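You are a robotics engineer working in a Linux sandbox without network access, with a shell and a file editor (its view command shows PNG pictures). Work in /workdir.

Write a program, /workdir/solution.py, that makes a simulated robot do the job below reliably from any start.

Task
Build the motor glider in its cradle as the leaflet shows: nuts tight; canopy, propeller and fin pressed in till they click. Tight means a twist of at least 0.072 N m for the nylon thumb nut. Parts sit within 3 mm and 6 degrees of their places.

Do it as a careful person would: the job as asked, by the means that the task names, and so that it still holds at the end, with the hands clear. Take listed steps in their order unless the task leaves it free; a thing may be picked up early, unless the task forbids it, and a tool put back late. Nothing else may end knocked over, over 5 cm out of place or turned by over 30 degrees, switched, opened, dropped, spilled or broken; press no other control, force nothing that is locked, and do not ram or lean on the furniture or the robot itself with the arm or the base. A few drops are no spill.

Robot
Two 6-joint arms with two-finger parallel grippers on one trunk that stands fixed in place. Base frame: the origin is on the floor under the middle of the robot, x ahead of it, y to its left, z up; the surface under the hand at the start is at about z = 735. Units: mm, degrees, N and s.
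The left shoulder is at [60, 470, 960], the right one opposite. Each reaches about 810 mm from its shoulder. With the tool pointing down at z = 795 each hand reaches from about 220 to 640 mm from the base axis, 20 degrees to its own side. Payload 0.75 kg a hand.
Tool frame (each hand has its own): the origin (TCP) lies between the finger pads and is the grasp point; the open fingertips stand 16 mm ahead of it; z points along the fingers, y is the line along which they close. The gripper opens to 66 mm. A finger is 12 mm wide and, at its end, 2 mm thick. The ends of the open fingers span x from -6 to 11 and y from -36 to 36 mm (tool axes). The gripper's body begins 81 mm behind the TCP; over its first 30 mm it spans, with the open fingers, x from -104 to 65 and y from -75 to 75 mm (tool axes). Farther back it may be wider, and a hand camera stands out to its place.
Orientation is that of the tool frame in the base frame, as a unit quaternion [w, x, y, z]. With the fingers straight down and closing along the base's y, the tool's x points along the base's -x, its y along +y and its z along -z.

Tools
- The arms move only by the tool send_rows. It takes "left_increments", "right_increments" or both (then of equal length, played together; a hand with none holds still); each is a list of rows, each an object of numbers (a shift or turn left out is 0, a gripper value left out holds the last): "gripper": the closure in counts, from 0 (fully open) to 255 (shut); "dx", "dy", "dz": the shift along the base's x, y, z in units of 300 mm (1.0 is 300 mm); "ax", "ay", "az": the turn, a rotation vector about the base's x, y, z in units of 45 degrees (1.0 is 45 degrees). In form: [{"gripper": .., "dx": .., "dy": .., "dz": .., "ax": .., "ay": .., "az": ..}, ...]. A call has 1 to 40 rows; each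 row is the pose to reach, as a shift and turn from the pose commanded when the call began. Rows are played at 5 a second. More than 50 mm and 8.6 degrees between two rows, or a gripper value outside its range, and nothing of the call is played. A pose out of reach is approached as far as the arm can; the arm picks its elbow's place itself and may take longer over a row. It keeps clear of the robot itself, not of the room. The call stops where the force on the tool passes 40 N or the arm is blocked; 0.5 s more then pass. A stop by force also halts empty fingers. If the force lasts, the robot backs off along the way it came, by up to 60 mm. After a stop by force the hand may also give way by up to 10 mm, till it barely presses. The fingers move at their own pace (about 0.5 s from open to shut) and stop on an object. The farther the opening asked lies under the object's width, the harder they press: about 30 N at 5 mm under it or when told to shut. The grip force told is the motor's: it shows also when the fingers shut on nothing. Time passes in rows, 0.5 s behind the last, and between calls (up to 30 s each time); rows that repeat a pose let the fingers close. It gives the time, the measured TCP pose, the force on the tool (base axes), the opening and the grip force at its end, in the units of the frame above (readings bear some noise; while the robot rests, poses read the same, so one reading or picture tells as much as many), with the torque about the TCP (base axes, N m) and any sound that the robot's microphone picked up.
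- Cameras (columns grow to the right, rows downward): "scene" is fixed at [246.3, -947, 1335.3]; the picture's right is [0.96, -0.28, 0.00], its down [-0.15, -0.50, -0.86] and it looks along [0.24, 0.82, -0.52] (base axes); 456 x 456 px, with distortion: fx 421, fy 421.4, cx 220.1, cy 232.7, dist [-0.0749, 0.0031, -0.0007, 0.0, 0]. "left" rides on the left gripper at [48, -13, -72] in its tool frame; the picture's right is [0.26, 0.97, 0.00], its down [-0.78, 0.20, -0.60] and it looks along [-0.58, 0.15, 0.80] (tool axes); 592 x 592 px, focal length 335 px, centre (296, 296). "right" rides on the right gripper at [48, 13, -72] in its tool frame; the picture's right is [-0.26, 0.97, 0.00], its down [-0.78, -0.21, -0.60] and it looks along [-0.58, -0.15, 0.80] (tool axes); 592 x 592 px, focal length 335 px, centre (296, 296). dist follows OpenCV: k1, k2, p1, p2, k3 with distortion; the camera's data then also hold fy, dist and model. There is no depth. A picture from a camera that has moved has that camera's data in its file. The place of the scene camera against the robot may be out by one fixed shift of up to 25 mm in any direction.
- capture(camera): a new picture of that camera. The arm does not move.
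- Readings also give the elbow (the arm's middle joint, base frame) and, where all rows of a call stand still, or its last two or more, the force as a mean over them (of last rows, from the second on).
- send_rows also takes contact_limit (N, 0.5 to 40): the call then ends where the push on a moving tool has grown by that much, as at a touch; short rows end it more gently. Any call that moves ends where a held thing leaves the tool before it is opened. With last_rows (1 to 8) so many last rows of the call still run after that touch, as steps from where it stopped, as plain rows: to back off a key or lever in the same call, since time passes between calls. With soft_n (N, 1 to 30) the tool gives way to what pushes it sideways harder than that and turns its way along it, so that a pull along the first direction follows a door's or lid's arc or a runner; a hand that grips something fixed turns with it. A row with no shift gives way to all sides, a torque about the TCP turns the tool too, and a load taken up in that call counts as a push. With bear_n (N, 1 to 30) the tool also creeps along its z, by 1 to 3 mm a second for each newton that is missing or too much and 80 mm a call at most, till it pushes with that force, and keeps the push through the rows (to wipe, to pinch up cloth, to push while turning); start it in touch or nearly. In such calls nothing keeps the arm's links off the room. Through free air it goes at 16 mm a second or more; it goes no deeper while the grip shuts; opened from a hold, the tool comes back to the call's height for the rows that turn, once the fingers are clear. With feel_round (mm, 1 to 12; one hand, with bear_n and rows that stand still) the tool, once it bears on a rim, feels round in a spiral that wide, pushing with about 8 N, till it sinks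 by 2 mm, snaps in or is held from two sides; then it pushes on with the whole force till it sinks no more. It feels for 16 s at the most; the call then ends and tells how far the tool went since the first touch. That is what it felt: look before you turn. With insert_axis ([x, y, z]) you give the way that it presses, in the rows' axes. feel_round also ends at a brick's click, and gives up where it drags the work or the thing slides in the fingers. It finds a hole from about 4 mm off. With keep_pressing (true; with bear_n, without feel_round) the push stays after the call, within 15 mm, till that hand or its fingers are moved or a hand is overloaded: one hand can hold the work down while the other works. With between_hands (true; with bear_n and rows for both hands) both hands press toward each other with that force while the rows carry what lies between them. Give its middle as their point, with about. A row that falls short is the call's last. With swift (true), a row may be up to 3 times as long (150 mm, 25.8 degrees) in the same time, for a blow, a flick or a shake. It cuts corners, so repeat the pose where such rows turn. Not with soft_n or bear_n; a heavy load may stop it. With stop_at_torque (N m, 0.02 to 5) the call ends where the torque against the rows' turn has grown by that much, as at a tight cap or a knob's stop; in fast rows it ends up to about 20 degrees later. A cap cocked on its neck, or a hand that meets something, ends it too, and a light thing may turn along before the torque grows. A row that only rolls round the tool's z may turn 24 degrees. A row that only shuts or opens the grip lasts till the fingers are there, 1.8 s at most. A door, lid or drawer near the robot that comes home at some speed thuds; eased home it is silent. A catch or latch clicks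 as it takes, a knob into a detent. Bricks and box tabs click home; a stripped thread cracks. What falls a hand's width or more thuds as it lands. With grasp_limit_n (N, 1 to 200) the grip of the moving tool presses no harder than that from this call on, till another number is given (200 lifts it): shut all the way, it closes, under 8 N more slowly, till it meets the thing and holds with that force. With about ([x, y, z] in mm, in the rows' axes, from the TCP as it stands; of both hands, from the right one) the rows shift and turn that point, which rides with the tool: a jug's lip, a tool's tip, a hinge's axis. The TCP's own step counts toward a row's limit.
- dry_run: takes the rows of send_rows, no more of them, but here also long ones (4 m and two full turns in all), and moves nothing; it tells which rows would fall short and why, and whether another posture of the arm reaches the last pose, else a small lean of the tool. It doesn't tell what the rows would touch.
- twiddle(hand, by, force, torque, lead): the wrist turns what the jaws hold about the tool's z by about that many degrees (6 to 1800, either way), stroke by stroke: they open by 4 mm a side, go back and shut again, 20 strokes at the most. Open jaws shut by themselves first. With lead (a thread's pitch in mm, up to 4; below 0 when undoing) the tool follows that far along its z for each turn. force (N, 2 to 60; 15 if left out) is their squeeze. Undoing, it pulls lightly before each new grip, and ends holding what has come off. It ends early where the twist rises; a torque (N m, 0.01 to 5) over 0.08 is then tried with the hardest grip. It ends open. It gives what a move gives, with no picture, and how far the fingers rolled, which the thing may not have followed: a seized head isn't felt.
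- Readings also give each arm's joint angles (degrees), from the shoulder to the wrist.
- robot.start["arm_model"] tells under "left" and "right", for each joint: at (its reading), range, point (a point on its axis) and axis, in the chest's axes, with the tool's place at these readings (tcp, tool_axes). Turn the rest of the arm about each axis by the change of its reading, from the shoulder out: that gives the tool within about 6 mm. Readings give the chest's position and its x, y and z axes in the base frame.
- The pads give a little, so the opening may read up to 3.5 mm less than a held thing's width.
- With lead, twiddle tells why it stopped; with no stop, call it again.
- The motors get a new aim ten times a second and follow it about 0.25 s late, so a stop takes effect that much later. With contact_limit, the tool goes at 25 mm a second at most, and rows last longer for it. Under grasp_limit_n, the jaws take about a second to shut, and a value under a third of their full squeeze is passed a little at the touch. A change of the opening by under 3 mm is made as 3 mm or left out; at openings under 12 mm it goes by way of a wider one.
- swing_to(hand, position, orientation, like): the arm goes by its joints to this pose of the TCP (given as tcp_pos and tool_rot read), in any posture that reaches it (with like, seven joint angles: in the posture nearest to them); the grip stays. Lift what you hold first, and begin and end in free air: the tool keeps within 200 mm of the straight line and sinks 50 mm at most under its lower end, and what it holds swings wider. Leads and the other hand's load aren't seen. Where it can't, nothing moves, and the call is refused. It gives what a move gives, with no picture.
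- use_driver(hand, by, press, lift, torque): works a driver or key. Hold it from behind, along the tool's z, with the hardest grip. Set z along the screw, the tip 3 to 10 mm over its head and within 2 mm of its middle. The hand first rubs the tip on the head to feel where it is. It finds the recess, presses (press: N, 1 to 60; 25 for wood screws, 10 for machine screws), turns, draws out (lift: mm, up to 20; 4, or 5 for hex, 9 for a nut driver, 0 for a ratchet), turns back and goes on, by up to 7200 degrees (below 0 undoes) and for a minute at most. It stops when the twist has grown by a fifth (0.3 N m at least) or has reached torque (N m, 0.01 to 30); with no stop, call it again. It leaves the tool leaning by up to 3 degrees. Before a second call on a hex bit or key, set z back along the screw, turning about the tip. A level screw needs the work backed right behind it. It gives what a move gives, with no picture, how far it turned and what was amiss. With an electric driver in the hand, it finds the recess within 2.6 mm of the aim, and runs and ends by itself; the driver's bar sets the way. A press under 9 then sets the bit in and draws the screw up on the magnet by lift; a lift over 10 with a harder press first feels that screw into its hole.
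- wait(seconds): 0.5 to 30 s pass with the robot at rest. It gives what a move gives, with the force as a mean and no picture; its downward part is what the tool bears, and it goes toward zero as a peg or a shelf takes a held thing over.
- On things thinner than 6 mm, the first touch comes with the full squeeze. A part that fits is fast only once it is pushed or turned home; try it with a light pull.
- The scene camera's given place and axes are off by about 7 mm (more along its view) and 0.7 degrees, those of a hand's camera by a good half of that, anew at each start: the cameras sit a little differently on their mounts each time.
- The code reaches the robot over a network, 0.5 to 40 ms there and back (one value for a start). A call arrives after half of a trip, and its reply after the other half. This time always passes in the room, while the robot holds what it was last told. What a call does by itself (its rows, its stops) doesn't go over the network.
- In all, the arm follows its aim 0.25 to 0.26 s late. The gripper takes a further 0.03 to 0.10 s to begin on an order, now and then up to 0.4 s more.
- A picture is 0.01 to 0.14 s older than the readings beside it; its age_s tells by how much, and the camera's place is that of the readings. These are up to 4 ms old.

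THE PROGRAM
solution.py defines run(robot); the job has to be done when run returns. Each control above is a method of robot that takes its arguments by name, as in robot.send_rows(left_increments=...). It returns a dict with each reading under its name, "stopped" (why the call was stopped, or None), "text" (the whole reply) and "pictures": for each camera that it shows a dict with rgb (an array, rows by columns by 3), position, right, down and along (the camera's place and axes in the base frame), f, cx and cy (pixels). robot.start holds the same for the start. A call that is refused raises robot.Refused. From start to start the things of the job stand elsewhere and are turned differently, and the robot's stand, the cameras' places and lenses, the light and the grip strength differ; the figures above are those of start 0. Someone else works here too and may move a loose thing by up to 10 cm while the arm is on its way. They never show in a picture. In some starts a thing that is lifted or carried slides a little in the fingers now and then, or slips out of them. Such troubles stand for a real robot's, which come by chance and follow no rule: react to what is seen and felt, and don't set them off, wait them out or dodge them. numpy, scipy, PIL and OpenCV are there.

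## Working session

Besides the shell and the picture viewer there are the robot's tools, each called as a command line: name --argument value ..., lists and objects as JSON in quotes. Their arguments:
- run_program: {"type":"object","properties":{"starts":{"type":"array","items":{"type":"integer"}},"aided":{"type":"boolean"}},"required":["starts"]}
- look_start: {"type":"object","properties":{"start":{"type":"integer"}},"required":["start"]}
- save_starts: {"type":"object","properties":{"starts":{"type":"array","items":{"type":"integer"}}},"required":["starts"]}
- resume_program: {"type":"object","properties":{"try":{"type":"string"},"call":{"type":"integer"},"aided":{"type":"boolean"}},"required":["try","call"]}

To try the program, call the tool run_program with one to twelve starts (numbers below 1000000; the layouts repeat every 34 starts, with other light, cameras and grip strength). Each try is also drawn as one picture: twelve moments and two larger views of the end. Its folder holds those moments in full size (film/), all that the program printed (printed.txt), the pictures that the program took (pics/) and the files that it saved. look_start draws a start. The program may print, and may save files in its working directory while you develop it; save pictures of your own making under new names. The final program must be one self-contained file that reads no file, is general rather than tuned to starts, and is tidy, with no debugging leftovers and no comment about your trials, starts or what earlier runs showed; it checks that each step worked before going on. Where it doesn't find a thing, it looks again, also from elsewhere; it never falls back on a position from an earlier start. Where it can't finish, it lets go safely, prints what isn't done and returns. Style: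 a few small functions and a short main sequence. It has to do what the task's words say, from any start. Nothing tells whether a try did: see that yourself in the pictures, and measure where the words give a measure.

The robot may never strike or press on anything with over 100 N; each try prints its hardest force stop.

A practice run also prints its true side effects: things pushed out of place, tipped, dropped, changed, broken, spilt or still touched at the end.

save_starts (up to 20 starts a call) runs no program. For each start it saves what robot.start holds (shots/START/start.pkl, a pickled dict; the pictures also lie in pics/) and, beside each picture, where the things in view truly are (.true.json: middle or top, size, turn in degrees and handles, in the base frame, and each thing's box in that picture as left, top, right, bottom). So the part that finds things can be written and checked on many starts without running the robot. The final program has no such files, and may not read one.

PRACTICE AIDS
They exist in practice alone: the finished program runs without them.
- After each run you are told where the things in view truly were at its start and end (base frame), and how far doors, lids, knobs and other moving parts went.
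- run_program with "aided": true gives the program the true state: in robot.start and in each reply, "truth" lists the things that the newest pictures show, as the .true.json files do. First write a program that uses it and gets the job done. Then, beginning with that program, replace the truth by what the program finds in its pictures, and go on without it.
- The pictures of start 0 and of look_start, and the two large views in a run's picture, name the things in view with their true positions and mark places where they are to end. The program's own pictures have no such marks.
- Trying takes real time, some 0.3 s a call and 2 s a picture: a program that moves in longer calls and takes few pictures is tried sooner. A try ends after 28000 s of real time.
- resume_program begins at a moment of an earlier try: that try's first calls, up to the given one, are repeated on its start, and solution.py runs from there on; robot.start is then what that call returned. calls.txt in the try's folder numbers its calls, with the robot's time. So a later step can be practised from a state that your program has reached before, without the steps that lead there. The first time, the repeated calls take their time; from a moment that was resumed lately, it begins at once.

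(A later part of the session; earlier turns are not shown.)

```bash
cd /workdir; cat src/g_find.py
```

```text
from f_plan import *  #DEV


# ---------------------------------------------------------------- finding and measuring

CELLS = corners(np.arange(-225, 351, 25), np.arange(-550, 551, 25), [3])
SPACE = corners(np.arange(-230, 291, 8), np.arange(-520, 521, 8), (-4, 4, 12, 24, 38, 54, 70, 80, 92, 104))
OPEN_HAND = fingers(66)
SQUARES = 49.5 * np.array([0 * X, X, -X, Y, -Y])
Hint = collections.namedtuple('Hint', 'score frame sure part spot')


def screens(bench, arm, but=None):
    """What may hide a part from an arm's camera."""
    held = [] if arm.load in (None, but) else [(arm.load.shape, arm.tool @ arm.hold)]
    return bench.things(but) + [arm.hand] + held


def looking_at(arm, target, distance, azimuth, elevation):
    """The tool's pose with its camera that far from a target, looking down on it."""
    turn = rot(azimuth * Z) @ rot((elevation + 127) * Y)
    return pose(target - distance * rot(azimuth * Z) @ rot(elevation * Y) @ X - turn @ arm.mount[:3, 3], turn)


def find_bearings(bench, arm, count):
    """Looks at the board from several sides until the arm knows where it stands, and on which of the grid's squares."""
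    side, landmarks, votes = np.array([1, 1 if arm.side == 'left' else -1, 1]), bench.landmarks(), []
    for target, azimuth, elevation, gap in 2 * [((-20, 120, 0), -45, 60, 66), ((0, 300, 0), 15, 70, 30), ((20, 330, 0), -10, 50, 66),
                                                ((-60, 40, 0), -60, 70, 66), ((-80, 250, 0), -25, 75, 66)]:
        bench.travel(arm, looking_at(arm, side * target, 300, side[1] * azimuth, elevation), gap if arm.mount_quality else 66)
        picture = arm.capture()
        arm.find_fingers(picture)
        view = arm.look(picture, landmarks)
        if arm.located:
            votes.append([view.fit(landmarks, pose(shift), spread(1, 1, 0.1, 0.1, 0.1, 0.1), [arm.hand], (4, 2))[2] for shift in SQUARES])
            note('squares', votes[-1])  #DEV
        if len(votes) >= count:
            best, second = np.argsort(np.sum(votes, 0))[:-3:-1]
            if best == 0 and np.sum(votes, 0)[best] > np.sum(votes, 0)[second] + 30:
                return
            if best != 0:
                arm.board_moved(SQUARES[best], 0.1)
                votes = []
    raise Trouble('the board is not found')


def wake(bench):
    """Calibrates both arms on the board, and notes where it stands."""
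    for arm in bench.arms:
        picture = bench.robot.start['pictures'][arm.side]
        arm.find_fingers(picture)
        arm.look(picture, bench.landmarks())
    for arm in bench.arms:
        find_bearings(bench, arm, 3)
    bench.board_home = bench.board_place()


def in_sight(bench, view, tool, points):
    """Which points a hand's camera would see past the fingers, the stands and the glider."""
    pixels, away = view.project(points), norm(points - view.camera[:3, 3], axis=1)
    seen = view.inside(pixels, 35) & (away < 420)
    for shape, frame in bench.things()[:2] + [(OPEN_HAND, tool)]:
        seen[seen] = view.depths(pixels[seen], shape, frame).min(0) > away[seen] - 12
    return seen


def outlooks(bench):
    """Poses from which a hand can look round, each with the cells that its camera has in plain sight."""
    result = []
    for arm, waist, far, lean, roll in itertools.product(bench.arms, range(-60, 61, 15), range(300, 651, 70), (-30, -10, 10), (-60, 0, 60)):
        tool = arm.ends(arm.errors)[0] @ pose(turn=waist * Z) @ pose((far, 0, -20), (180 - lean) * Y) @ pose(turn=roll * Z)
        if -170 < tool[0, 3] < 230 and abs(tool[1, 3]) < 470 and strain(arm.joints_at(tool)) < 2:
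            result.append((arm, tool, in_sight(bench, View.planned(tool @ arm.mount), tool, CELLS)))
    return result


def overhang(points):
    """How far points lie beyond the board's edge."""
    return (np.abs(points[..., :2]) - BOARD_HALF).max(-1)


def propped(part, frame):
    """A part that lies level across the board's edge, tipped over it until it meets the table."""
    middle, points = apply(frame, part.shape.middle), apply(frame, part.shape.points)
    axis = np.argmax(np.abs(middle[:2]) - BOARD_HALF)
    out = np.sign(middle[axis]) * np.eye(3)[axis]
    beyond = (points[points[:, 2] < 3] @ out).max() - BOARD_HALF[axis]
    return moved(frame, np.r_[0, 0, 0, np.degrees(np.arcsin(BOARD_THICKNESS / max(beyond, 19))) * np.cross(Z, out)], BOARD_HALF[axis] * out)


def ways_to_lie(bench, part, view, pixel):
    """Groups of frames in which a part could rest behind a pixel: on the board, the table, their edge or something else."""
    away = min(view.depths(pixel[None], *thing).min() for thing in bench.things(part)[1:])
    tops = [(view.camera[:3, 3] + away * view.rays(pixel[None])[0])[2]] if away < np.inf else []
    for level, rest in itertools.product([0, -BOARD_THICKNESS / 2, -BOARD_THICKNESS] + tops, part.rests):
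        middle = view.on_level(pixel, level + apply(rest, part.shape.middle)[2])[0]
        frames = [pose((*middle[:2], level), turn * Z) @ rest for turn in range(0, 360, 15)]
        inmost = [overhang(apply(frame, part.shape.points)).min() for frame in frames]
        if level == -BOARD_THICKNESS:
            yield [frame for frame, reach in zip(frames, inmost) if reach > -6]
        elif level == -BOARD_THICKNESS / 2:
            frames = [propped(part, pose(-level * Z) @ frame) for frame, reach in zip(frames, inmost) if reach < 0 and overhang(middle) > -4]
            yield [frame for frame in frames if apply(frame, part.shape.points)[:, 2].min() < 1 - BOARD_THICKNESS]
        elif overhang(middle) < 5:
            yield frames


def play(part, frame):
    """How far a resting part may be from where it is thought to be."""
    flat = min(angle(frame[2, :3], rest[2, :3]) for rest in part.rests) < 2 and apply(frame, part.shape.points)[:, 2].min() < 1.5
    return spread(4, 4, 0.2, 0.3, 0.3, 8) if flat and frame is not part.home else spread(4, 4, 1, 3, 3, 8)


def likelihood(part, frame):
    """A bonus for standing upright, or for having toppled away from the board."""
    middle = apply(frame, part.shape.middle)
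    outward = unit(np.sign(middle[:2]) * np.maximum(np.abs(middle[:2]) - BOARD_HALF + 30, 0))
    steady = frame[2, 2] > 0.999 and overhang(middle) < -8
    return 0.04 * frame[2, 2] + 0.03 * frame[:2, 2] @ outward + (0.05 if part.upset else 0.15) * steady


def sightings(bench, arm, view, part):
    """The patches of a view that have a part's colour and about its size, each with where it lies."""
    tones, body, others = view.tones(), part.shape.solids[0], screens(bench, arm, part)
    hidden, sides, pulled = view.cover(others), np.ptp(body.points, axis=0), bench.board_home[0] - bench.board_distance()
    built_in = [(other.shape, bench.fuselage @ other.seat) for other in bench.parts if other.done]
    blocked = view.cover([thing for thing in others + built_in if thing[0].solids[0].tint not in (None, PALE)]) if part.vivid else hidden
    for hull in view.patches(tones @ np.array(body.tint, 'f4'), blocked, 17 if part.name == 'servo' else 3):
        patch = Patch(hull, hidden)
        spot, colour = view.on_level(patch.centre, 8)[0], np.median(tones[tuple((np.argwhere(patch.mask) + patch.corner[::-1]).T)], 0)
        area = patch.mask.sum() * (apply(inv(view.camera), spot)[2] / view.focal) ** 2 / sides.prod()
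        on_table = overhang(spot) < 12 or (-185 < spot[0] - pulled < 310 and abs(spot[1]) < 600)
        if on_table and 0.25 / sides.max() < area < 3 * norm(1 / sides) and has_hue(colour, part.colour):
            yield patch, spot


def recognise(bench, arm, view, part, patch, earlier=()):
    """How well a patch is explained by a part, in this view and earlier ones; the best frame for it; and whether that is certain."""
    body, others, found = part.shape.solids[0], screens(bench, arm, part), [(0, None, False)]

    def aligned(frame):
        for _ in range(2):
            overlap, _, off = patch.match(view.project(apply(frame, body.points)))
            frame = pose(np.subtract(*view.on_level(patch.centre - [off, 0 * off], apply(frame, body.middle)[2]))) @ frame
        return overlap + likelihood(part, frame), frame

    tries = [entry for frames in ways_to_lie(bench, part, view, patch.centre)
             for entry in sorted(map(aligned, frames), key=lambda entry: -entry[0])[:4 // len(part.twins) or 1]]
    for _, guess in [entry for entry in sorted(tries, key=lambda entry: -entry[0])[:20] if entry[0] > 0.6]:
        middle = apply(guess, part.shape.middle)
        frame, _, agree, expected = view.fit(part.shape, guess, play(part, guess), others, (6, 3, 2), middle)
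        overlap, shown, _ = patch.match(view.project(apply(frame, body.points)))
        if overlap > 0.6 and agree > max(9, 0.4 * expected) and room(bench.obstacles(part), apply(frame, part.cloud)) > -4:
            checks = [other.fit(part.shape, frame, spread(0.4, 0.4, 0.1, 0.1, 0.1, 0.5), bench.things(part) + [other.hand], (3, 2), middle)[2:]
                      for other in earlier if other.inside(other.project(middle), 0) and angle(middle - other.camera[:3, 3], middle - view.camera[:3, 3]) > 10]
            agreed, checked = np.sum([(0, 0)] + checks, 0)
            share, near = (agree + agreed) / (expected + checked + 5), norm(middle - view.camera[:3, 3]) < 150 + 2 * body.radius
            sure = shown > 0.75 and overlap > 0.65 and (agree > 0.7 * expected and near or share > 0.65 and agreed > 15)
            note('try', part.name, middle, frame[2, :3], overlap, shown, agree, expected, agreed, checked)  #DEV
            found.append((0.5 * overlap + share + likelihood(part, frame), frame, sure))
    return max(found, key=lambda entry: entry[0])


def evidence(bench, view, colour):
    """A map of a view: 1 where it shows a colour that no known thing accounts for, 0 where such a thing is in the way, else -1."""
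    things = bench.things()
    if (colour, len(things)) not in view.evidence:
        known = [(part.coats, bench.fuselage @ part.seat if part.done else part.frame) for part in bench.parts if part.frame is not None]
        points = [apply(frame, coat[colour][:, :3]) for coat, frame in known + [(FUSELAGE_COATS, bench.fuselage)] if colour in coat]
        own = view.splat(np.vstack(points + [np.zeros((0, 3))])) | view.cover([view.hand, things[0]])
        values = np.where(has_hue(view.tones(), colour) & ~own, 1, np.where(own | view.cover(things), 0, -1))
        view.evidence[colour, len(things)] = np.pad(values[6:-6, 6:-6], 6).astype('i1')
    return view.evidence[colour, len(things)].astype('f4')


def ground_level(points):
    return np.where(overhang(points) > 0, -BOARD_THICKNESS, 0)


def colour_search(bench, part, views, places):
    """Tosses a part about at some places, and improves the best throws by chance until it covers its colours in the views."""
    random, centred, half = np.random.default_rng(len(views)), pose(-part.shape.middle), part.shape.high - part.shape.middle
    outline, levers = apply(centred, part.shape.points[::1 + len(part.shape.points) // 30]), np.sqrt(half @ half - half ** 2)
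    layers = [(view, evidence(bench, view, colour), apply(centred, points[:60, :3]), points[:60, 3:])
              for view in views for colour, points in part.coats.items()]

    def rate(frames, images):
        ends = apply_all(frames, outline)
        total = -np.maximum(ground_level(ends) - ends[..., 2], 0).max(1) / 40
        for (view, _, points, normals), image in zip(layers, images):
            sights = np.einsum('ij,ijk->ik', unit(frames[:, :3, 3] - view.camera[:3, 3]), frames[:, :3, :3])
            total += (view.lookup(image, apply_all(frames, points)) * np.abs(sights @ normals.T)).mean(1) * 2 / len(layers)
        return total

    count = 4000
    frames = poses(np.zeros(3), random.normal(0, 15, (count, 3))) @ poses(np.zeros(3), random.uniform(0, 360, (count, 1)) * Z)
    frames[:, :3, :3] = frames[:, :3, :3] @ random.choice(part.rests + 2 * part.rests[:1], count)[:, :3, :3]
    frames[:, :3, 3] = random.choice(places, count) - np.einsum('ijk,ik->ij', frames[:, :3, :3], random.choice(layers[0][2], count))
    for scale, kept in ((5, 60), (3, 30), (2, 12), (1, 6)):
        scale *= 0.6 + norm(half) / 80
        images = [cv2.GaussianBlur(layer[1], (0, 0), scale) for layer in layers]
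        frames = frames[np.argsort(-rate(frames, images))[:kept]]
        for _ in range(10):
            steps = random.normal(0, 2 * scale, (16 * kept, 6)) * random.uniform(0, 1, (16 * kept, 6)) ** 2
            steps[::16] = 0
            tries = np.repeat(frames, 16, 0) @ poses(steps[:, :3], np.degrees(steps[:, 3:] / levers))
            frames = tries[16 * np.arange(kept) + rate(tries, images).reshape(kept, 16).argmax(1)]
    return zip(rate(frames, images), frames @ centred)


def hunt(bench, part, views, spot, reach):
    """Looks within about some reach of a spot for a part that may lie any way, also leaning on something, in several views at once."""
    seen = np.array([view.lookup(cv2.blur(evidence(bench, view, next(iter(part.coats))), (5, 5)), SPACE) for view in views])
    best = np.argsort(norm(SPACE - spot, axis=1) / reach - seen.sum(0) / np.sqrt(np.abs(seen).sum(0) + 1))[:int(len(part.cloud) ** 0.5)]
    views = [views[index] for index in np.argsort(-np.maximum(seen[:, best], 0).sum(1))[:5]]
    found = []
    for match, frame in colour_search(bench, part, views, SPACE[best]):
        middle, doubt, counts = apply(frame, part.shape.middle), spread(3, 3, 3, 5, 5, 5), {}
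        for view, reaches in [(view, reaches) for reaches in ((8, 4, 2), (3, 2)) for view in views]:
            fit = view.fit(part.shape, frame, doubt + spread(*6 * [0.4]), bench.things(part) + [view.hand], reaches, middle)
            counts[view] = fit[2:]
            if fit[2] > 0.4 * fit[3]:
                frame, doubt = fit[:2]
        eyes = [view.camera[:3, 3] - middle for view, (agree, expected) in counts.items() if agree > max(15, 0.55 * expected)]
        share = quality((0, 0, *np.sum(list(counts.values()), 0)))
        sure = share > 0.6 and max((angle(a, b) for a, b in itertools.combinations(eyes, 2)), default=0) > 15
        fair = -4 < room(bench.obstacles(part), apply(frame, part.cloud)) < 5
        note('hunt', part.name, match, share, len(eyes), fair, apply(frame, part.shape.middle), frame[2, :3])  #DEV
        found.append(Hint((0.5 * match + share) * fair, frame, sure and fair, part, middle))
    return max(found, key=lambda hint: hint.score)


def seen_in_seat(bench, arm, view, part):
    """Whether a lost part is in its seat after all; from straight above an empty pocket would look the same."""
    seat = bench.fuselage @ part.seat
    if not (angle(view.camera[:3, 3] - seat[:3, 3], Z) > 25 and measure(bench, arm, view, part, seat, 0.7) and entered(bench, part)):
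        part.frame = None
    return part.frame is not None


def spot_parts(bench, arm, view, earlier, hints):
    """Looks in a view for the parts whose places are not known, the bigger ones first, and adds what it sees to the hints.

    Once a part is certain to be at a spot, the best reading of that spot tells how it lies.
    """
    passed = set()
    for part in sorted(bench.parts, key=lambda part: -np.prod(part.shape.high - part.shape.low)):
        if part.frame is not None or part.name in passed or (part.home is not None and measure(bench, arm, view, part, part.home, 0.8)):
            continue
        if part.lost_at is not None and seen_in_seat(bench, arm, view, part):
            continue
        found = [Hint(*recognise(bench, arm, view, part, patch, earlier), part, spot) for patch, spot in sightings(bench, arm, view, part)]
        hints += found
        [note('hint', part.name, hint.score, apply(hint.frame, part.shape.middle), hint.frame[2, :3], hint.sure) for hint in found if hint.score]  #DEV
        if sure := max((hint for hint in found if hint.sure), key=lambda hint: hint.score, default=None):
            same = [hint for hint in hints if hint.score and hint.part.name == part.name and norm(apply(hint.frame - sure.frame, part.shape.middle)) < 12]
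            part.frame = max(same, key=lambda hint: hint.score + 0.05 * (hint is sure)).frame
            note('spotted', part.name, sure.score, apply(part.frame, part.shape.middle), part.frame[2, :3])  #DEV
        else:
            passed.add(part.name)


def vantage(bench, part, spot, earlier):
    """An arm and a pose for a close look at a spot, from another side than the earlier views."""
    radius, choices = part.shape.solids[0].radius, []
    around = np.r_[ring(min(radius, 50) + 6, *spot, 8), 4 * [spot]]
    for arm, azimuth, elevation, more in itertools.product(bench.arms, range(-120, 121, 30), (45, 58, 72, 86, 100), (0, 50, 110)):
        tool = looking_at(arm, spot, 135 + 2 * min(radius, 80) + more, azimuth, elevation)
        fresh = min([25] + [angle(spot - view.camera[:3, 3], spot - apply(tool, arm.mount[:3, 3])) for view in earlier])
        choices.append((strain(arm.joints_at(tool)) + more / 25 + abs(elevation - 58) / 20 - fresh / 8, arm, tool))
    rated = []
    for cost, arm, tool in sorted(choices, key=lambda choice: choice[0])[:40]:
        if cost < np.inf and room(bench.obstacles(), apply(tool, hand_cloud(66)[0])) > 20 and apply(tool, PINCH)[2] > 50:
            view = View.planned(tool @ arm.mount)
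            rated.append((cost + 0.7 * np.sum(~in_sight(bench, view, tool, around)), arm, tool))
    return min(rated, key=lambda choice: choice[0])[1:] if rated else None


def follow_up(bench, part, views, hints, spot):
    """Hunts for a part that isn't seen lying in any plain way: at a spot just looked at, or anywhere once there are views enough."""
    if spot is None and len(views) < (2 if part.upset else 10):
        return
    hints.append(hunt(bench, part, views, *((0 * X if part.lost_at is None else part.lost_at, 400) if spot is None else (spot, 15))))
    if hints[-1].sure:
        part.frame = hints[-1].frame
        note('hunted', part.name, hints[-1].score, hints[-1].spot, part.frame[2, :3])  #DEV


def search(bench, wanted):
    """Looks round until these parts are found, first near where they were last, and takes a close look at whatever may be one."""
    hope, missing = np.where(overhang(CELLS) < 40, 1.0, 0.2), [part for part in wanted if part.frame is None]
    if not missing:
        return
    for part in missing:
        if part.lost_at is not None:
            hope += 20 * (norm((CELLS - part.lost_at)[:, :2], axis=1) < 120)
    choices, views, hints, tried, surveys = outlooks(bench), [], [], [], 0
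    while missing := {part.name: part for part in wanted[::-1] if part.frame is None}:
        if len(views) == 36:
            raise Trouble(f"not found: {', '.join(missing)}")
        lying = bench.things()[2:]
        rated = [(score - 0.6 * sum(name == part.name and norm(spot - old) < 30 for name, old in tried), part.name, spot)
                 for score, _, _, part, spot in hints if part.name in missing and (not lying or room(lying, spot[None]) > 3)]
        score, name, spot = max(rated, key=lambda hint: hint[0], default=(-1, None, None))
        if score > max(1.55 - 0.3 * surveys, 0.72):
            tried.append((name, spot))
            place, sought = vantage(bench, missing[name], spot, views), [missing[name]]
        else:
            hinted = sum(norm(CELLS - spot, axis=1) < 30 for _, _, spot in rated) > 0
            arm, tool, seen = choices.pop(np.argmax([hope * (1 + 5 * hinted) @ seen for _, _, seen in choices]))
            place, sought, spot, hope, surveys = (arm, tool), missing.values(), None, hope * np.where(seen, 0.1, 1), surveys + 1
        if place:
            bench.travel(*place, 66)
            views.append(place[0].look())
            spot_parts(bench, place[0], views[-1], views[:-1], hints)
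            for part in sought:
                if part.frame is None:
                    follow_up(bench, part, views, hints, spot)


def measure(bench, arm, view, part, guess, share=0.52):
    """Refines where a resting part is from a guess; tells whether that share of its outline is seen there."""
    middle, others = apply(guess, part.shape.middle), screens(bench, arm, part)
    fits = [view.fit(part.shape, guess, play(part, guess), others, (12, 6, 3, 2), middle)]
    if quality(fits[0]) < 0.75:
        round_on_top = len(part.twins) > 2 and abs(guess[2, 2]) > 0.9
        turns = [turn * (guess[:3, 1] if guess is part.home else Z) for turn in ([0] if round_on_top else range(-16, 17, 4))]
        start = view.seek(part.shape, [moved(guess, np.r_[0, 0, 0, turn], middle) for turn in turns], corners(*2 * [np.arange(-12, 13, 1.5)], [0]))
        fits.append(view.fit(part.shape, start, play(part, guess), others, (6, 3, 2), middle))
    frame, _, agree, expected = max(fits, key=quality)
    note('measure', part.name, [fit[2:] for fit in fits], between(guess, frame, middle))  #DEV
    if agree > max(15, share * expected):
        part.frame = frame
        return True
    return False


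def squashed(arm):
    """The shape of the held part; foam is narrower in the grip."""
    if not arm.load.foam:
        return arm.load.shape
    return arm.load.shape.at(np.diag([*(1 + (min((arm.gap + 1) / arm.width, 1) - 1) * arm.hold[1, :3].round() ** 2), 1]))


def measure_load(bench, arm, view, doubt, turns=((0, 0, 0),)):
    """Refines how a part sits in the fingers, in which it may have made one of some turns; searches farther where it has slipped."""
    tool, part, shape = arm.tool, arm.load, squashed(arm)
    pinch, others = apply(tool, PINCH), screens(bench, arm, part)
    guesses = [tool @ moved(arm.hold, np.r_[0, 0, 0, turn], PINCH) for turn in turns]
    fits = [max((view.fit(shape, guess, turned(doubt, tool), others, (10, 5, 3, 2), pinch) for guess in guesses), key=quality)]
    arm.hold = inv(tool) @ (guesses[0] if len(turns) == 1 else fits[0][0])
    if quality(fits[0]) < 0.75:
        frames = [tool @ moved(arm.hold, np.r_[0, 0, 0, turn * Y], PINCH) for turn in range(-24, 25, 4)]
        start = view.seek(shape, frames, corners(np.arange(-9, 10, 1.5), [0], np.arange(-6, 10, 1.5)) @ tool[:3, :3].T)
        fits.append(view.fit(shape, start, turned(spread(2, 1, 2, 2, 4, 2), tool), others, (8, 5, 3, 2), pinch))
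    frame, _, agree, expected = fits[-1] if quality(fits[-1]) > max(0.69, quality(fits[0]) + 0.15) and fits[-1][2] > fits[0][2] + 22 else fits[0]
    note('load', part.name, [fit[2:] for fit in fits], between(arm.hold, inv(tool) @ frame, PINCH))  #DEV
    if agree > max(12, 0.45 * expected):
        arm.hold = inv(tool) @ frame


def measure_glider(bench, arm, view, point, slid, sunk):
    """Refines where the glider lies; it has a little play in its cradle, slides along it and gives under a push."""
    others, shifts = [thing for thing in screens(bench, arm) if thing[0] is not bench.glider], np.arange(-12, 12.1, 0.5)
    guess, doubt = moved(FUSELAGE_HOME, bench.fuselage[1, 3] * Y), spread(0.7, 0.6, sunk, sunk / 4, 0.7, 0.2)

    def oddness(shift):
        return np.minimum((shift / slid) ** 2, 10)

    shift = shifts[np.argmax(view.slide(bench.glider, guess, others, shifts) - oddness(shifts))]
    fits = [view.fit(bench.glider, moved(guess, along * Y), doubt, others, (10, 5, 3, 2), point) for along in {0, shift * (abs(shift) > 1)}]
    if max(map(quality, fits)) < 0.65:
        frames = [moved(FUSELAGE_HOME, (0, 0, 0, 0, 0, turn)) for turn in (0, -1.5, 1.5)]
        start = view.seek(bench.glider, frames, corners(np.arange(-3, 3.1), np.arange(-4, 20), np.arange(-2, 2.1)))
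        far = view.fit(bench.glider, start, doubt + spread(1, 3, 1, 0.3, 1, 0.5), others, (6, 3, 2), point)
        fits += [far] if quality(far) > max(map(quality, fits)) + 0.15 else []
    frame, _, agree, expected = max(fits, key=lambda fit: fit[2] - oddness(fit[0][1, 3] - guess[1, 3]))
    note('glider', [fit[2:] for fit in fits], between(FUSELAGE_HOME, frame, point))  #DEV
    if agree > max(20, 0.5 * expected):
        bench.fuselage = frame


def measure_seated(bench, arm, part):
    """Measures a part that has been let go at its seat; tells whether it is seen there."""
    view, middle = arm.look(), apply(part.frame, part.shape.middle)
    measure_glider(bench, arm, view, middle, 1.5, 0.3)
    seat, others = bench.fuselage @ part.seat, screens(bench, arm, part)
    guesses = [part.frame] + [pose(height * part.way) @ seat for height in (0, part.depth / 2, part.depth)]
    snug = view.fit(part.shape, seat, spread(0.5, 0.5, 0.4, 1, 1, 1), others, (10, 5, 3, 2), middle)
    loose = max((view.fit(part.shape, guess, spread(2, 2, 2, 5, 5, 5), others, (12, 6, 3, 2), middle) for guess in guesses), key=quality)
    frame, _, agree, expected = loose if quality(loose) > quality(snug) + 0.08 else snug
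    note('seated', part.name, snug[2:], loose[2:], between(seat, frame, middle))  #DEV
    if agree > max(12, 0.55 * expected):
        part.frame = frame
        return True
    return False


def inspect(bench, part, arm=None):
    """Finds out how a part lies at its seat, from where the arm is or else from other sides."""
    spot, views = apply(part.frame, part.shape.middle), []
    if arm and measure_seated(bench, arm, part):
        return
    for attempt in range(2):
        if place := vantage(bench, part, spot, views):
            bench.travel(*place, 66)
            if measure_seated(bench, place[0], part):
                return
            views.append(View.planned(place[1] @ place[0].mount))
    part.lose(spot)
    raise Trouble(f'the {part.name} is not seen in its seat')


def misfit(bench, part):
    """How far a part is out of its seat, beside it and turned from it."""
    if part.frame is None:
        return np.full(3, np.inf)
    seat = bench.fuselage @ part.seat
    miss = min((between(seat, part.frame @ twin, apply(seat, part.shape.middle)) for twin in part.twins), key=lambda miss: norm(miss[3:]))
    out = miss[:3] @ part.way
    return np.array([out, norm(miss[:3] - out * part.way), norm(miss[3:5] if len(part.twins) > 2 else miss[3:])])


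def entered(bench, part):
    """Whether a part is at least part way in its seat."""
    return np.all(misfit(bench, part) < ((part.thread + part.depth - 3, 5.5, 30) if part.thread else (max(part.depth - 3, 2), 2.5, 8)))


def is_flush(bench, part):
    return bool(np.all(misfit(bench, part) < ((1.5, 5.5, 30) if part.thread else (1.5, 2.2, 5))))


def is_home(bench, part):
    return part.clicked if part.clicks else is_flush(bench, part)
```

```bash
cd /workdir; cat src/h_job.py
```

```text
from g_find import *  #DEV


# ---------------------------------------------------------------- taking and putting down

def rehearse(arm, goal, straight, way=Z):
    """Practises an approach short of its end, until the hand arrives on the mark."""
    for attempt in range(4):
        arm.close_in(goal, straight, way)
        miss = arm.miss(goal, apply(goal, PINCH))
        note('rehearsed', miss)  #DEV
        if norm(miss[:3]) < 2.5:
            break


def arrive(arm, goal, straight, way=Z):
    """Comes to a pose, again if the hand ends off the mark."""
    for attempt in range(6):
        arm.close_in(goal, straight, way)
        miss = arm.miss(goal, apply(goal, PINCH))
        note('arrived', miss, arm.force)  #DEV
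        if norm(miss[:3]) < 1.6 + 0.4 * attempt:
            return
        if miss[:3] @ way > 3 and arm.force @ way > 7:
            break
    raise Trouble('the hand does not get there')


def approach(bench, arm, part, grip, hold, gap):
    """Brings the open hand over a part and makes sure that the grip still suits how it lies; gives the height to come down from."""
    tool = part.frame @ hold
    pinch, points = apply(tool, PINCH), apply(part.frame, part.cloud)
    rise = points[norm((points - pinch)[:, :2], axis=1) < 45, 2].max() - pinch[2] + 6
    rise = max(rise, bench.headroom(apply(tool, hand_cloud(gap)[0]), part))
    bench.travel(arm, pose((rise + 10) * Z) @ tool @ pose(-25 * Z), gap)
    view = arm.look()
    if not measure(bench, arm, view, part, part.frame) and len(view.samples(part.shape, part.frame, screens(bench, arm, part))[0]) > 20:
        part.lose(pinch)
        raise Trouble(f'the {part.name} is not where it was')
    if norm(between(tool, part.frame @ hold, pinch)) > 6 and not bench.opening(part, part.frame, hold, part.widths[grip], 1.5):
        raise Trouble(f'the {part.name} needs another grip')
    return rise


def take(bench, arm, part, grip, hold, rise):
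    """Grips a part with the tool at a pose in the part's frame; it ends in the grip of that number."""
    width = part.widths[grip]
    rehearse(arm, pose((rise + 2) * Z) @ part.frame @ hold, min(rise, 18))
    measure(bench, arm, arm.look(), part, part.frame)
    arrive(arm, part.frame @ hold, rise)
    arm.grip(0, 7 if part.foam and width > 10 else 200)
    arm.step([np.zeros(6)] * 2)
    arm.load, arm.hold, arm.width = part, inv(arm.tool) @ part.frame, width
    note('gripped', arm.gap, arm.squeeze, width, between(hold, inv(arm.hold))[:3], arm.force)  #DEV
    if not arm.holds():
        raise Trouble(f'the {part.name} was missed')
    arm.hold[1, 3] -= apply(arm.hold @ hold, PINCH)[1]
    skew = rotvec(inv(part.grips[grip]) @ hold)
    measure_load(bench, arm, arm.look(), spread(2, 1, 1, 2, 1, 3), np.linspace(skew, 0 * skew, 1 + round(norm(skew) / 6)))


def lift(bench, arm):
    """Raises the part just gripped clear of the things round it."""
    part, shift, start = arm.load, bench.way_out(arm), arm.tool
    part.source, part.frame = part.frame if apply(start, PINCH)[2] < 45 else part.source, None
    height = max(part.depth + 15, bench.headroom(apply(start, arm.cloud(arm.gap)) + shift))
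    note('lift', shift, height)  #DEV
    for step in ([5 * Z, 5 * Z + shift] if shift.any() else []) + [height * Z + shift]:
        arm.glide(pose(step) @ start)


def release(bench, arm):
    """Opens the fingers, slowly where foam has to spring back, and draws them clear."""
    part = arm.load
    part.frame, arm.load = arm.tool @ arm.hold, None
    gap = bench.opening(part, part.frame, inv(arm.hold), arm.width) or arm.width + 7
    if part.foam and arm.gap < arm.width - 4:
        arm.step([np.zeros(6)] * 12, np.linspace(arm.gap, arm.width + 3.5, 12))
    arm.grip(gap)
    arm.glide(pose(35 * Z) @ arm.tool)


def look_at_load(bench, arm, doubt):
    view = arm.look()
    if not arm.holds():
        raise Trouble(f'the {arm.load.name} has slipped out')
    measure_load(bench, arm, view, doubt)
    return view


def put_down(bench, arm, frame):
    """Sets the held part down on the board."""
    part = arm.load
    bench.travel(arm, pose(40 * Z) @ frame @ inv(arm.hold))
    look_at_load(bench, arm, spread(0.7, 0.3, 0.7, 0.3, 1, 0.3))
    goal = frame @ inv(arm.hold)
    rehearse(arm, pose(12 * Z) @ goal, 12)
    part.frame = frame
    arm.close_in(pose(-Z) @ goal, 12)
    arm.push(goal, -Z, frame[:3, 3], 2)
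    arm.relax()
    release(bench, arm)
    part.frame = moved(frame, (part.frame - frame)[:3, 3] * (1, 1, 0))


def unload(bench, arm):
    """Puts the held part back where it came from or, if the grip doesn't suit that, on the handiest free place."""
    part = arm.load
    frames = np.array([part.source, *bench.lays(part, part.steady)[0]])
    tools = frames @ inv(arm.hold)
    costs = strain(arm.joints_at(tools)) + 10 * tools[:, 2, 2] + 4 * (np.arange(len(frames)) > 0)
    suits = (frame for frame in frames[np.argsort(costs)[:40]] if bench.opening(part, frame, inv(arm.hold), arm.width, 2))
    put_down(bench, arm, next(suits, part.source))


# ---------------------------------------------------------------- seating

def seat_at(bench, part, height):
    return bench.fuselage @ pose(part.way * (part.thread + height)) @ part.seat


def holding(bench, arm, height):
    """The tool's pose with the held part that far out of its seat."""
    return seat_at(bench, arm.load, height) @ inv(arm.hold)


def offset(bench, arm):
    """How far the held part is out of its seat, and how far beside it."""
    shift = between(seat_at(bench, arm.load, 0), arm.tool @ arm.hold)[:3]
    return shift @ arm.load.way, shift - shift @ arm.load.way * arm.load.way


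def check_load(bench, arm, slid, sunk):
    """Measures the held part and the glider from where the hand is."""
    view = look_at_load(bench, arm, spread(0.7, 0.3, 0.7, 0.5, 2, 0.3))
    measure_glider(bench, arm, view, seat_at(bench, arm.load, arm.load.depth)[:3, 3], slid, sunk)
    note('offset', *offset(bench, arm), rotvec(arm.tool @ arm.hold @ inv(seat_at(bench, arm.load, 0))))  #DEV


def peephole(bench, arm):
    """A pose near the seat in which the held part hides little of it."""
    part, mouth, choices = arm.load, seat_at(bench, arm.load, arm.load.depth)[:3, 3], []
    for shift in ((0, 0, 25), (-30, 0, 25), (30, 0, 25), (0, -45, 30), (0, 45, 30), (0, 70, 25), (-65, 0, 25), (65, 0, 25)):
        tool = pose(shift) @ holding(bench, arm, part.depth + 5)
        view = View.planned(tool @ arm.mount)
        points, tangents, _ = view.samples(bench.glider, bench.fuselage, [(part.shape, tool @ arm.hold), (fingers(arm.gap), tool)])
        weights = 1 / (1 + (norm(apply(bench.fuselage, points) - mouth, axis=1) / 60) ** 2)
        free = room(bench.obstacles(), apply(tool @ arm.hold, part.cloud)) > 10
        choices.append((min(*(weights @ tangents[:, :2] ** 2), 12) - norm(shift) / 15 + 100 * free - min(strain(arm.joints_at(tool)), 50), tool))
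    return max(choices, key=lambda choice: choice[0])[1]


def hover(bench, arm):
    """Measures the seat, and brings the held part in front of it."""
    part = arm.load
    bench.travel(arm, peephole(bench, arm))
    check_load(bench, arm, 3, 0.3)
    tool = holding(bench, arm, part.depth * part.drops)
    if room(bench.obstacles(), apply(tool, hand_cloud(arm.gap)[0])) < -2 or strain(arm.joints_at(tool), 6) == np.inf:
        raise Trouble(f'the {part.name} sits badly in the fingers')
    rehearse(arm, holding(bench, arm, part.depth + 7), 12, part.way)
    check_load(bench, arm, 0.3, 0.3)


def tipped(bench, arm):
    """By how many degrees the held part is turned from its seat."""
    return norm(rotvec(inv(seat_at(bench, arm.load, 0)) @ arm.tool @ arm.hold)[:2 if arm.load.thread else 3])


def follows(bench, arm, height):
    """Pushes the held part lightly to a height over its seat; tells whether it goes there without tipping in the fingers."""
    arm.push(holding(bench, arm, height), -arm.load.way, seat_at(bench, arm.load, height)[:3, 3], 2)
    check_load(bench, arm, 1, 2)
    return offset(bench, arm)[0] < height + 4.5 and tipped(bench, arm) < 9


def enter(bench, arm, dither):
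    """Offers the held part to its seat and that much to either side; tells whether it went in instead of meeting the rim."""
    part, allowance = arm.load, np.zeros(3)
    past = min(7, 0.65 * part.depth)
    height = part.depth - past
    for side in (0, 1, -1):
        arm.close_in(pose(allowance + side * dither) @ holding(bench, arm, height), past + 11, part.way)
        out, aside = offset(bench, arm)
        note('peck', out - height, aside, arm.force)  #DEV
        aside -= side * dither
        allowance = aside * (1 - 1.2 / max(norm(aside), 2)) + (out - height) * part.way
        if out < height + 3 or side < 0:
            check_load(bench, arm, 1, 2)
            out, aside = offset(bench, arm)
            if tipped(bench, arm) > 7:
                break
            if out < height + past / 2 and norm(aside) < (2.5 if height < 10 else 1.7):
                return height < 10 or follows(bench, arm, height - 5)
    return False


def poise(bench, arm):
    """Brings the held part exactly over its seat, to drop in when it is let go; tells whether it is there."""
    part, allowance = arm.load, np.zeros(3)
    for attempt in range(14):
        arm.close_in(pose(allowance) @ holding(bench, arm, part.depth + 0.5), 8)
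        out, aside = offset(bench, arm)
        note('poise', out, aside, arm.force)  #DEV
        allowance = 0.4 * aside
        if norm(aside) < 0.5 + attempt / 25 and out < part.depth + 2:
            return True
    return False


def press(bench, arm):
    """Pushes the held part home, lightly or harder and harder until it clicks; tells whether it got there."""
    part, allowance = arm.load, np.zeros(3)
    for force in np.arange(3, 11 if part.name == 'canopy' else 21, 2.5) if part.clicks else [2]:
        arm.push(pose(allowance) @ holding(bench, arm, 0), -force * part.way, seat_at(bench, part, 0)[:3, 3], 2)
        out, aside = offset(bench, arm)
        allowance -= 0.7 * aside
        note('push', force, out, aside, arm.force)  #DEV
        if part.clicked or norm(aside) > 5:
            break
    arm.relax()
    return part.clicked or (part.way @ Z and out < 2.5)


def fingertip(point, lean, azimuth=0):
    """The pose of the shut fingers at a point, leaning away from the robot."""
    turn = rot(azimuth * Z) @ rot((180 - lean) * Y)
    return pose(point - turn @ PINCH, turn)


def touch(bench, arm, tool):
    """Brings the shut fingers down to a pose."""
    bench.travel(arm, pose(40 * Z) @ tool, 0)
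    arm.look()
    rehearse(arm, pose(15 * Z) @ tool, 10)
    arm.close_in(tool, 15)


def handiest(bench, point, rather_left=0):
    """The arm that comes down on a point most upright, the left one being allowed that much more lean, and its pose there."""
    choices = []
    for arm, lean, skew in itertools.product(bench.arms, range(0, 36, 2), (0, -25, 25)):
        tool = fingertip(point, lean, arm.joints_at(fingertip(point, 0))[0] + skew)
        cost = lean + abs(skew) / 5 + 2 * strain(arm.joints_at(pose(20 * Z) @ tool))
        choices.append((cost - rather_left * (arm.side == 'left'), arm, tool))
    return min(choices, key=lambda choice: choice[0])[1:]


def tamp(bench, part):
    """Presses on top of a part that lies in its seat, until it clicks if it is one that does; gives the arm."""
    crown = apply(seat_at(bench, part, 0), part.crown)
    arm, tool = handiest(bench, crown)
    touch(bench, arm, pose(Z) @ tool)
    for force in np.arange(4, 17, 2.5) if part.clicks else [4]:
        arm.push(tool, -force * Z, crown, 2)
        part.clicked |= arm.clicked
        note('tamp', force, arm.miss(tool, crown)[:3], arm.force)  #DEV
        if arm.clicked or norm(arm.miss(tool, crown)[:2]) > 6:
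            break
    withdraw(arm)
    arm.grip(66)
    return arm


def withdraw(arm):
    arm.relax()
    arm.glide(pose(40 * Z) @ arm.tool)


# ---------------------------------------------------------------- the board

HANDY, NEAREST, LONGEST_PULL = 430, 385, 150
MIDDLE_POST = [((-13, 0, 38), 20, 40)]
END_HOLDERS = [((-10, 379, 3), 20, 10), ((-13, 145, 38), 20, 40)], [((-25, -285, 3), 32, 10), ((96, -385, 3), 30, 20)]


def take_hold(bench, arm, handles):
    """Grips the first free one of some fixtures of the board, each a point with a width and a lean; tells whether it has."""
    for point, width, lean in handles:
        tool, (cloud, slack) = fingertip(np.array(point), lean), hand_cloud(width + 20)
        way = -tool[:3, 2]
        if room(bench.obstacles()[1:], apply(tool, cloud), slack) > 1:
            bench.travel(arm, pose(50 * way + 15 * Z) @ tool, width + 20)
            arm.look()
            rehearse(arm, pose(25 * way) @ tool, 12, way)
            arrive(arm, tool, 25, way)
            arm.grip(0)
            note('handle', arm.side, arm.gap, arm.miss(tool, point))  #DEV
            if abs(arm.gap - width) < 4:
                return True
            arm.glide(pose(45 * way) @ arm.tool, width + 20)
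    return False


def haul(bench, arms, stroke, force):
    """Slides the board with the hands that hold it, each giving that force along x, and finds it again."""
    starts, rows = [arm.tool for arm in arms], {}
    shares = (1 - np.cos(np.pi * np.clip(np.arange(-4, 36) / 28, 0, 1))) / 2
    efforts = np.interp(np.arange(40), (-1, 4, 32, 37), (0, force, force, 0))
    for arm, start in zip(arms, starts):
        path = [pose(share * stroke) @ start for share in shares]
        aims = [arm.pushing(tool, effort * X, apply(tool, PINCH)) for tool, effort in zip(path, efforts)]
        rows[arm.side + '_increments'] = as_rows([between(tool_for(arm.joints), tool_for(aim)) for aim in aims])
    reply = bench.robot.send_rows(**rows)
    for arm in arms:
        arm.read(reply)
    shift = np.mean([(arm.tool - start)[:3, 3] for arm, start in zip(arms, starts)], 0) * (1, 1, 0)
    note('stroke', [between(start, arm.tool) for arm, start in zip(arms, starts)], arms[0].force)  #DEV
    for arm in bench.arms:
        arm.board_moved(shift)
    for arm in arms:
        arm.grip(arm.gap + 20)
        arm.glide(pose(-45 * arm.tool[:3, 2] + 10 * Z) @ arm.tool)
    for part in bench.parts:
        if part.frame is not None and apply(part.frame, part.cloud)[:, 2].min() < -3:
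            part.lose(part.frame[:3, 3] - shift)
    bench.park(*arms[1:])
    for arm in bench.arms:
        find_bearings(bench, arm, 1)
    note('board', [arm.board[:3, 3] for arm in bench.arms], [heading(arm.board) for arm in bench.arms])  #DEV


def draw_board(bench, distance):
    """Draws the board nearer by the cradle's middle post; tells whether it has come."""
    arm, before = max(bench.arms, key=lambda arm: arm.joints_at(fingertip(MIDDLE_POST[0][0], 40))[2]), bench.board_distance()
    for attempt in range(3):
        if bench.board_distance() > distance + 16 + 18 * (distance == HANDY) and take_hold(bench, arm, MIDDLE_POST):
            haul(bench, [arm], (distance - bench.board_distance()) * (X - 0.1 * np.sign(arm.shoulder[1]) * Y), -11)
    return bench.board_distance() < before - 8


def return_board(bench):
    """Pushes the board back to where it stood, by the holders near its ends."""
    for attempt in range(3):
        stroke = (bench.board_home - bench.board_place()) * (1, 1, 0)
        if norm(stroke) < 20:
            return
        bench.park(*bench.arms)
        arms = [arm for arm, handles in zip(bench.arms, END_HOLDERS) if take_hold(bench, arm, handles)]
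        if arms:
            haul(bench, arms, stroke, 12 * unit(stroke)[0] / len(arms))
    raise Trouble('the board is not back in its place')


def hold_board(bench, arm):
    """Presses the board down with the shut fingers, so that it stays put under a push from the side."""
    cloud, slack = hand_cloud(0)
    tools = [fingertip(point, lean) for point in corners(np.arange(-30, 91, 15), np.arange(-390, -239, 15), [0]) for lean in (0, 10, 20)]
    for tool in sorted(tools, key=lambda tool: strain(arm.joints_at(tool)) + 5 * tool[2, 2]):
        if room(bench.things(), apply(tool, cloud), slack) > 15:
            touch(bench, arm, tool)
            arm.push(tool, -25 * Z, apply(tool, PINCH))
            return


# ---------------------------------------------------------------- the nuts

def about_tool(arm, turns):
    """Rows that roll the tool about its own z."""
    return np.outer(turns, np.r_[0, 0, 0, tool_for(arm.joints)[:3, 2]])


def roll(arm, turns, gaps):
    """Opens the fingers and rolls the wrist through some angles, with a gap for each; gives the reason of a stop."""
    return arm.rows(about_tool(arm, np.r_[np.linspace(arm.joints[5], turns[0], 4), turns] - arm.joints[5]), 4 * [22] + gaps)


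def straddle(bench, nut):
    """Brings the open fingertips down round a nut on its stud; gives the arm.

    Strokes draw the glider away from the arm's shoulder, and from the left that is against the stop behind its tail.
    """
    arm, tool = handiest(bench, seat_at(bench, nut, 3)[:3, 3], 40)
    bench.travel(arm, pose(30 * Z) @ tool, 24)
    inspect(bench, nut, arm)
    if not entered(bench, nut):
        raise Trouble('the nut is not on its stud')
    tool = pose((nut.frame[:3, 3] - apply(tool, PINCH - 0.4 * X)) * (1, 1, 0)) @ tool
    bench.travel(arm, pose(30 * Z) @ tool, 24)
    rehearse(arm, pose(14 * Z) @ tool, 12)
    arrive(arm, tool, 14)
    note('straddle', arm.side, angle(arm.tool[:3, 2], -Z), misfit(bench, nut), bench.fuselage[:3, 3])  #DEV
    return arm


def twist(arm, middle, **options):
    """Gives the nut one firm stroke; tells whether it has held out against the torque at which that was to stop."""
    roll(arm, 2 * [middle - 20], 2 * [10])
    stopped = arm.rows(about_tool(arm, np.arange(5, 41, 5)), 10, **options)
    note('twist', options, 'torque' in stopped, arm.joints[5] - middle, -arm.moment @ tool_for(arm.joints)[:3, 2], arm.gap, arm.squeeze)  #DEV
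    return 'torque' in stopped and 12.5 < arm.gap < 19


def run_down(arm, middle, height):
    """Spins a nut down from a height with light strokes, half a millimetre a batch; tells whether it has come to a stop."""
    stroke = np.linspace(-34, 34, 4)
    for batch in range(int(2 * max(height, 0)) + 6):
        if batch > 2 * height - 1 and twist(arm, middle, stop_at_torque=0.09):
            return True
        stopped = roll(arm, middle + np.tile(np.r_[-stroke, stroke], 5)[4:], (5 * (4 * [22] + 4 * [13]))[4:])
        note('strokes', arm.gap, arm.squeeze, apply(arm.tool, PINCH), arm.force)  #DEV
        if stopped or not 13.5 < arm.gap < 23:
            break
    return False


def clamp(arm, middle):
    """Twists a nut until it has twice held out against twice the torque asked for; tells whether it has.

    A stop turns the wrist back a little, so the last stroke runs to its end.
    """
    stops = 0
    for _ in range(8):
        stops += twist(arm, middle, stop_at_torque=0.14)
        if stops == 2 or not 12.5 < arm.gap < 19:
            break
    twist(arm, middle)
    return stops == 2


def tighten(bench, nut):
    """Runs a nut down until it stops, clamps it with a fresh grip and makes sure that it lies on the wing."""
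    clamps = 0
    for attempt in range(10):
        arm, tight = straddle(bench, nut), False
        middle = arm.joints[5]
        if clamps:
            tight, clamps = clamp(arm, middle), clamps - 1
        elif run_down(arm, middle, misfit(bench, nut)[0]):
            clamps = 2
        arm.grip(24)
        roll(arm, [middle], [24])
        arm.glide(pose(35 * Z) @ arm.tool)
        if tight:
            inspect(bench, nut, arm)
            if is_home(bench, nut):
                return
    raise Trouble('the nut does not get tight')
```

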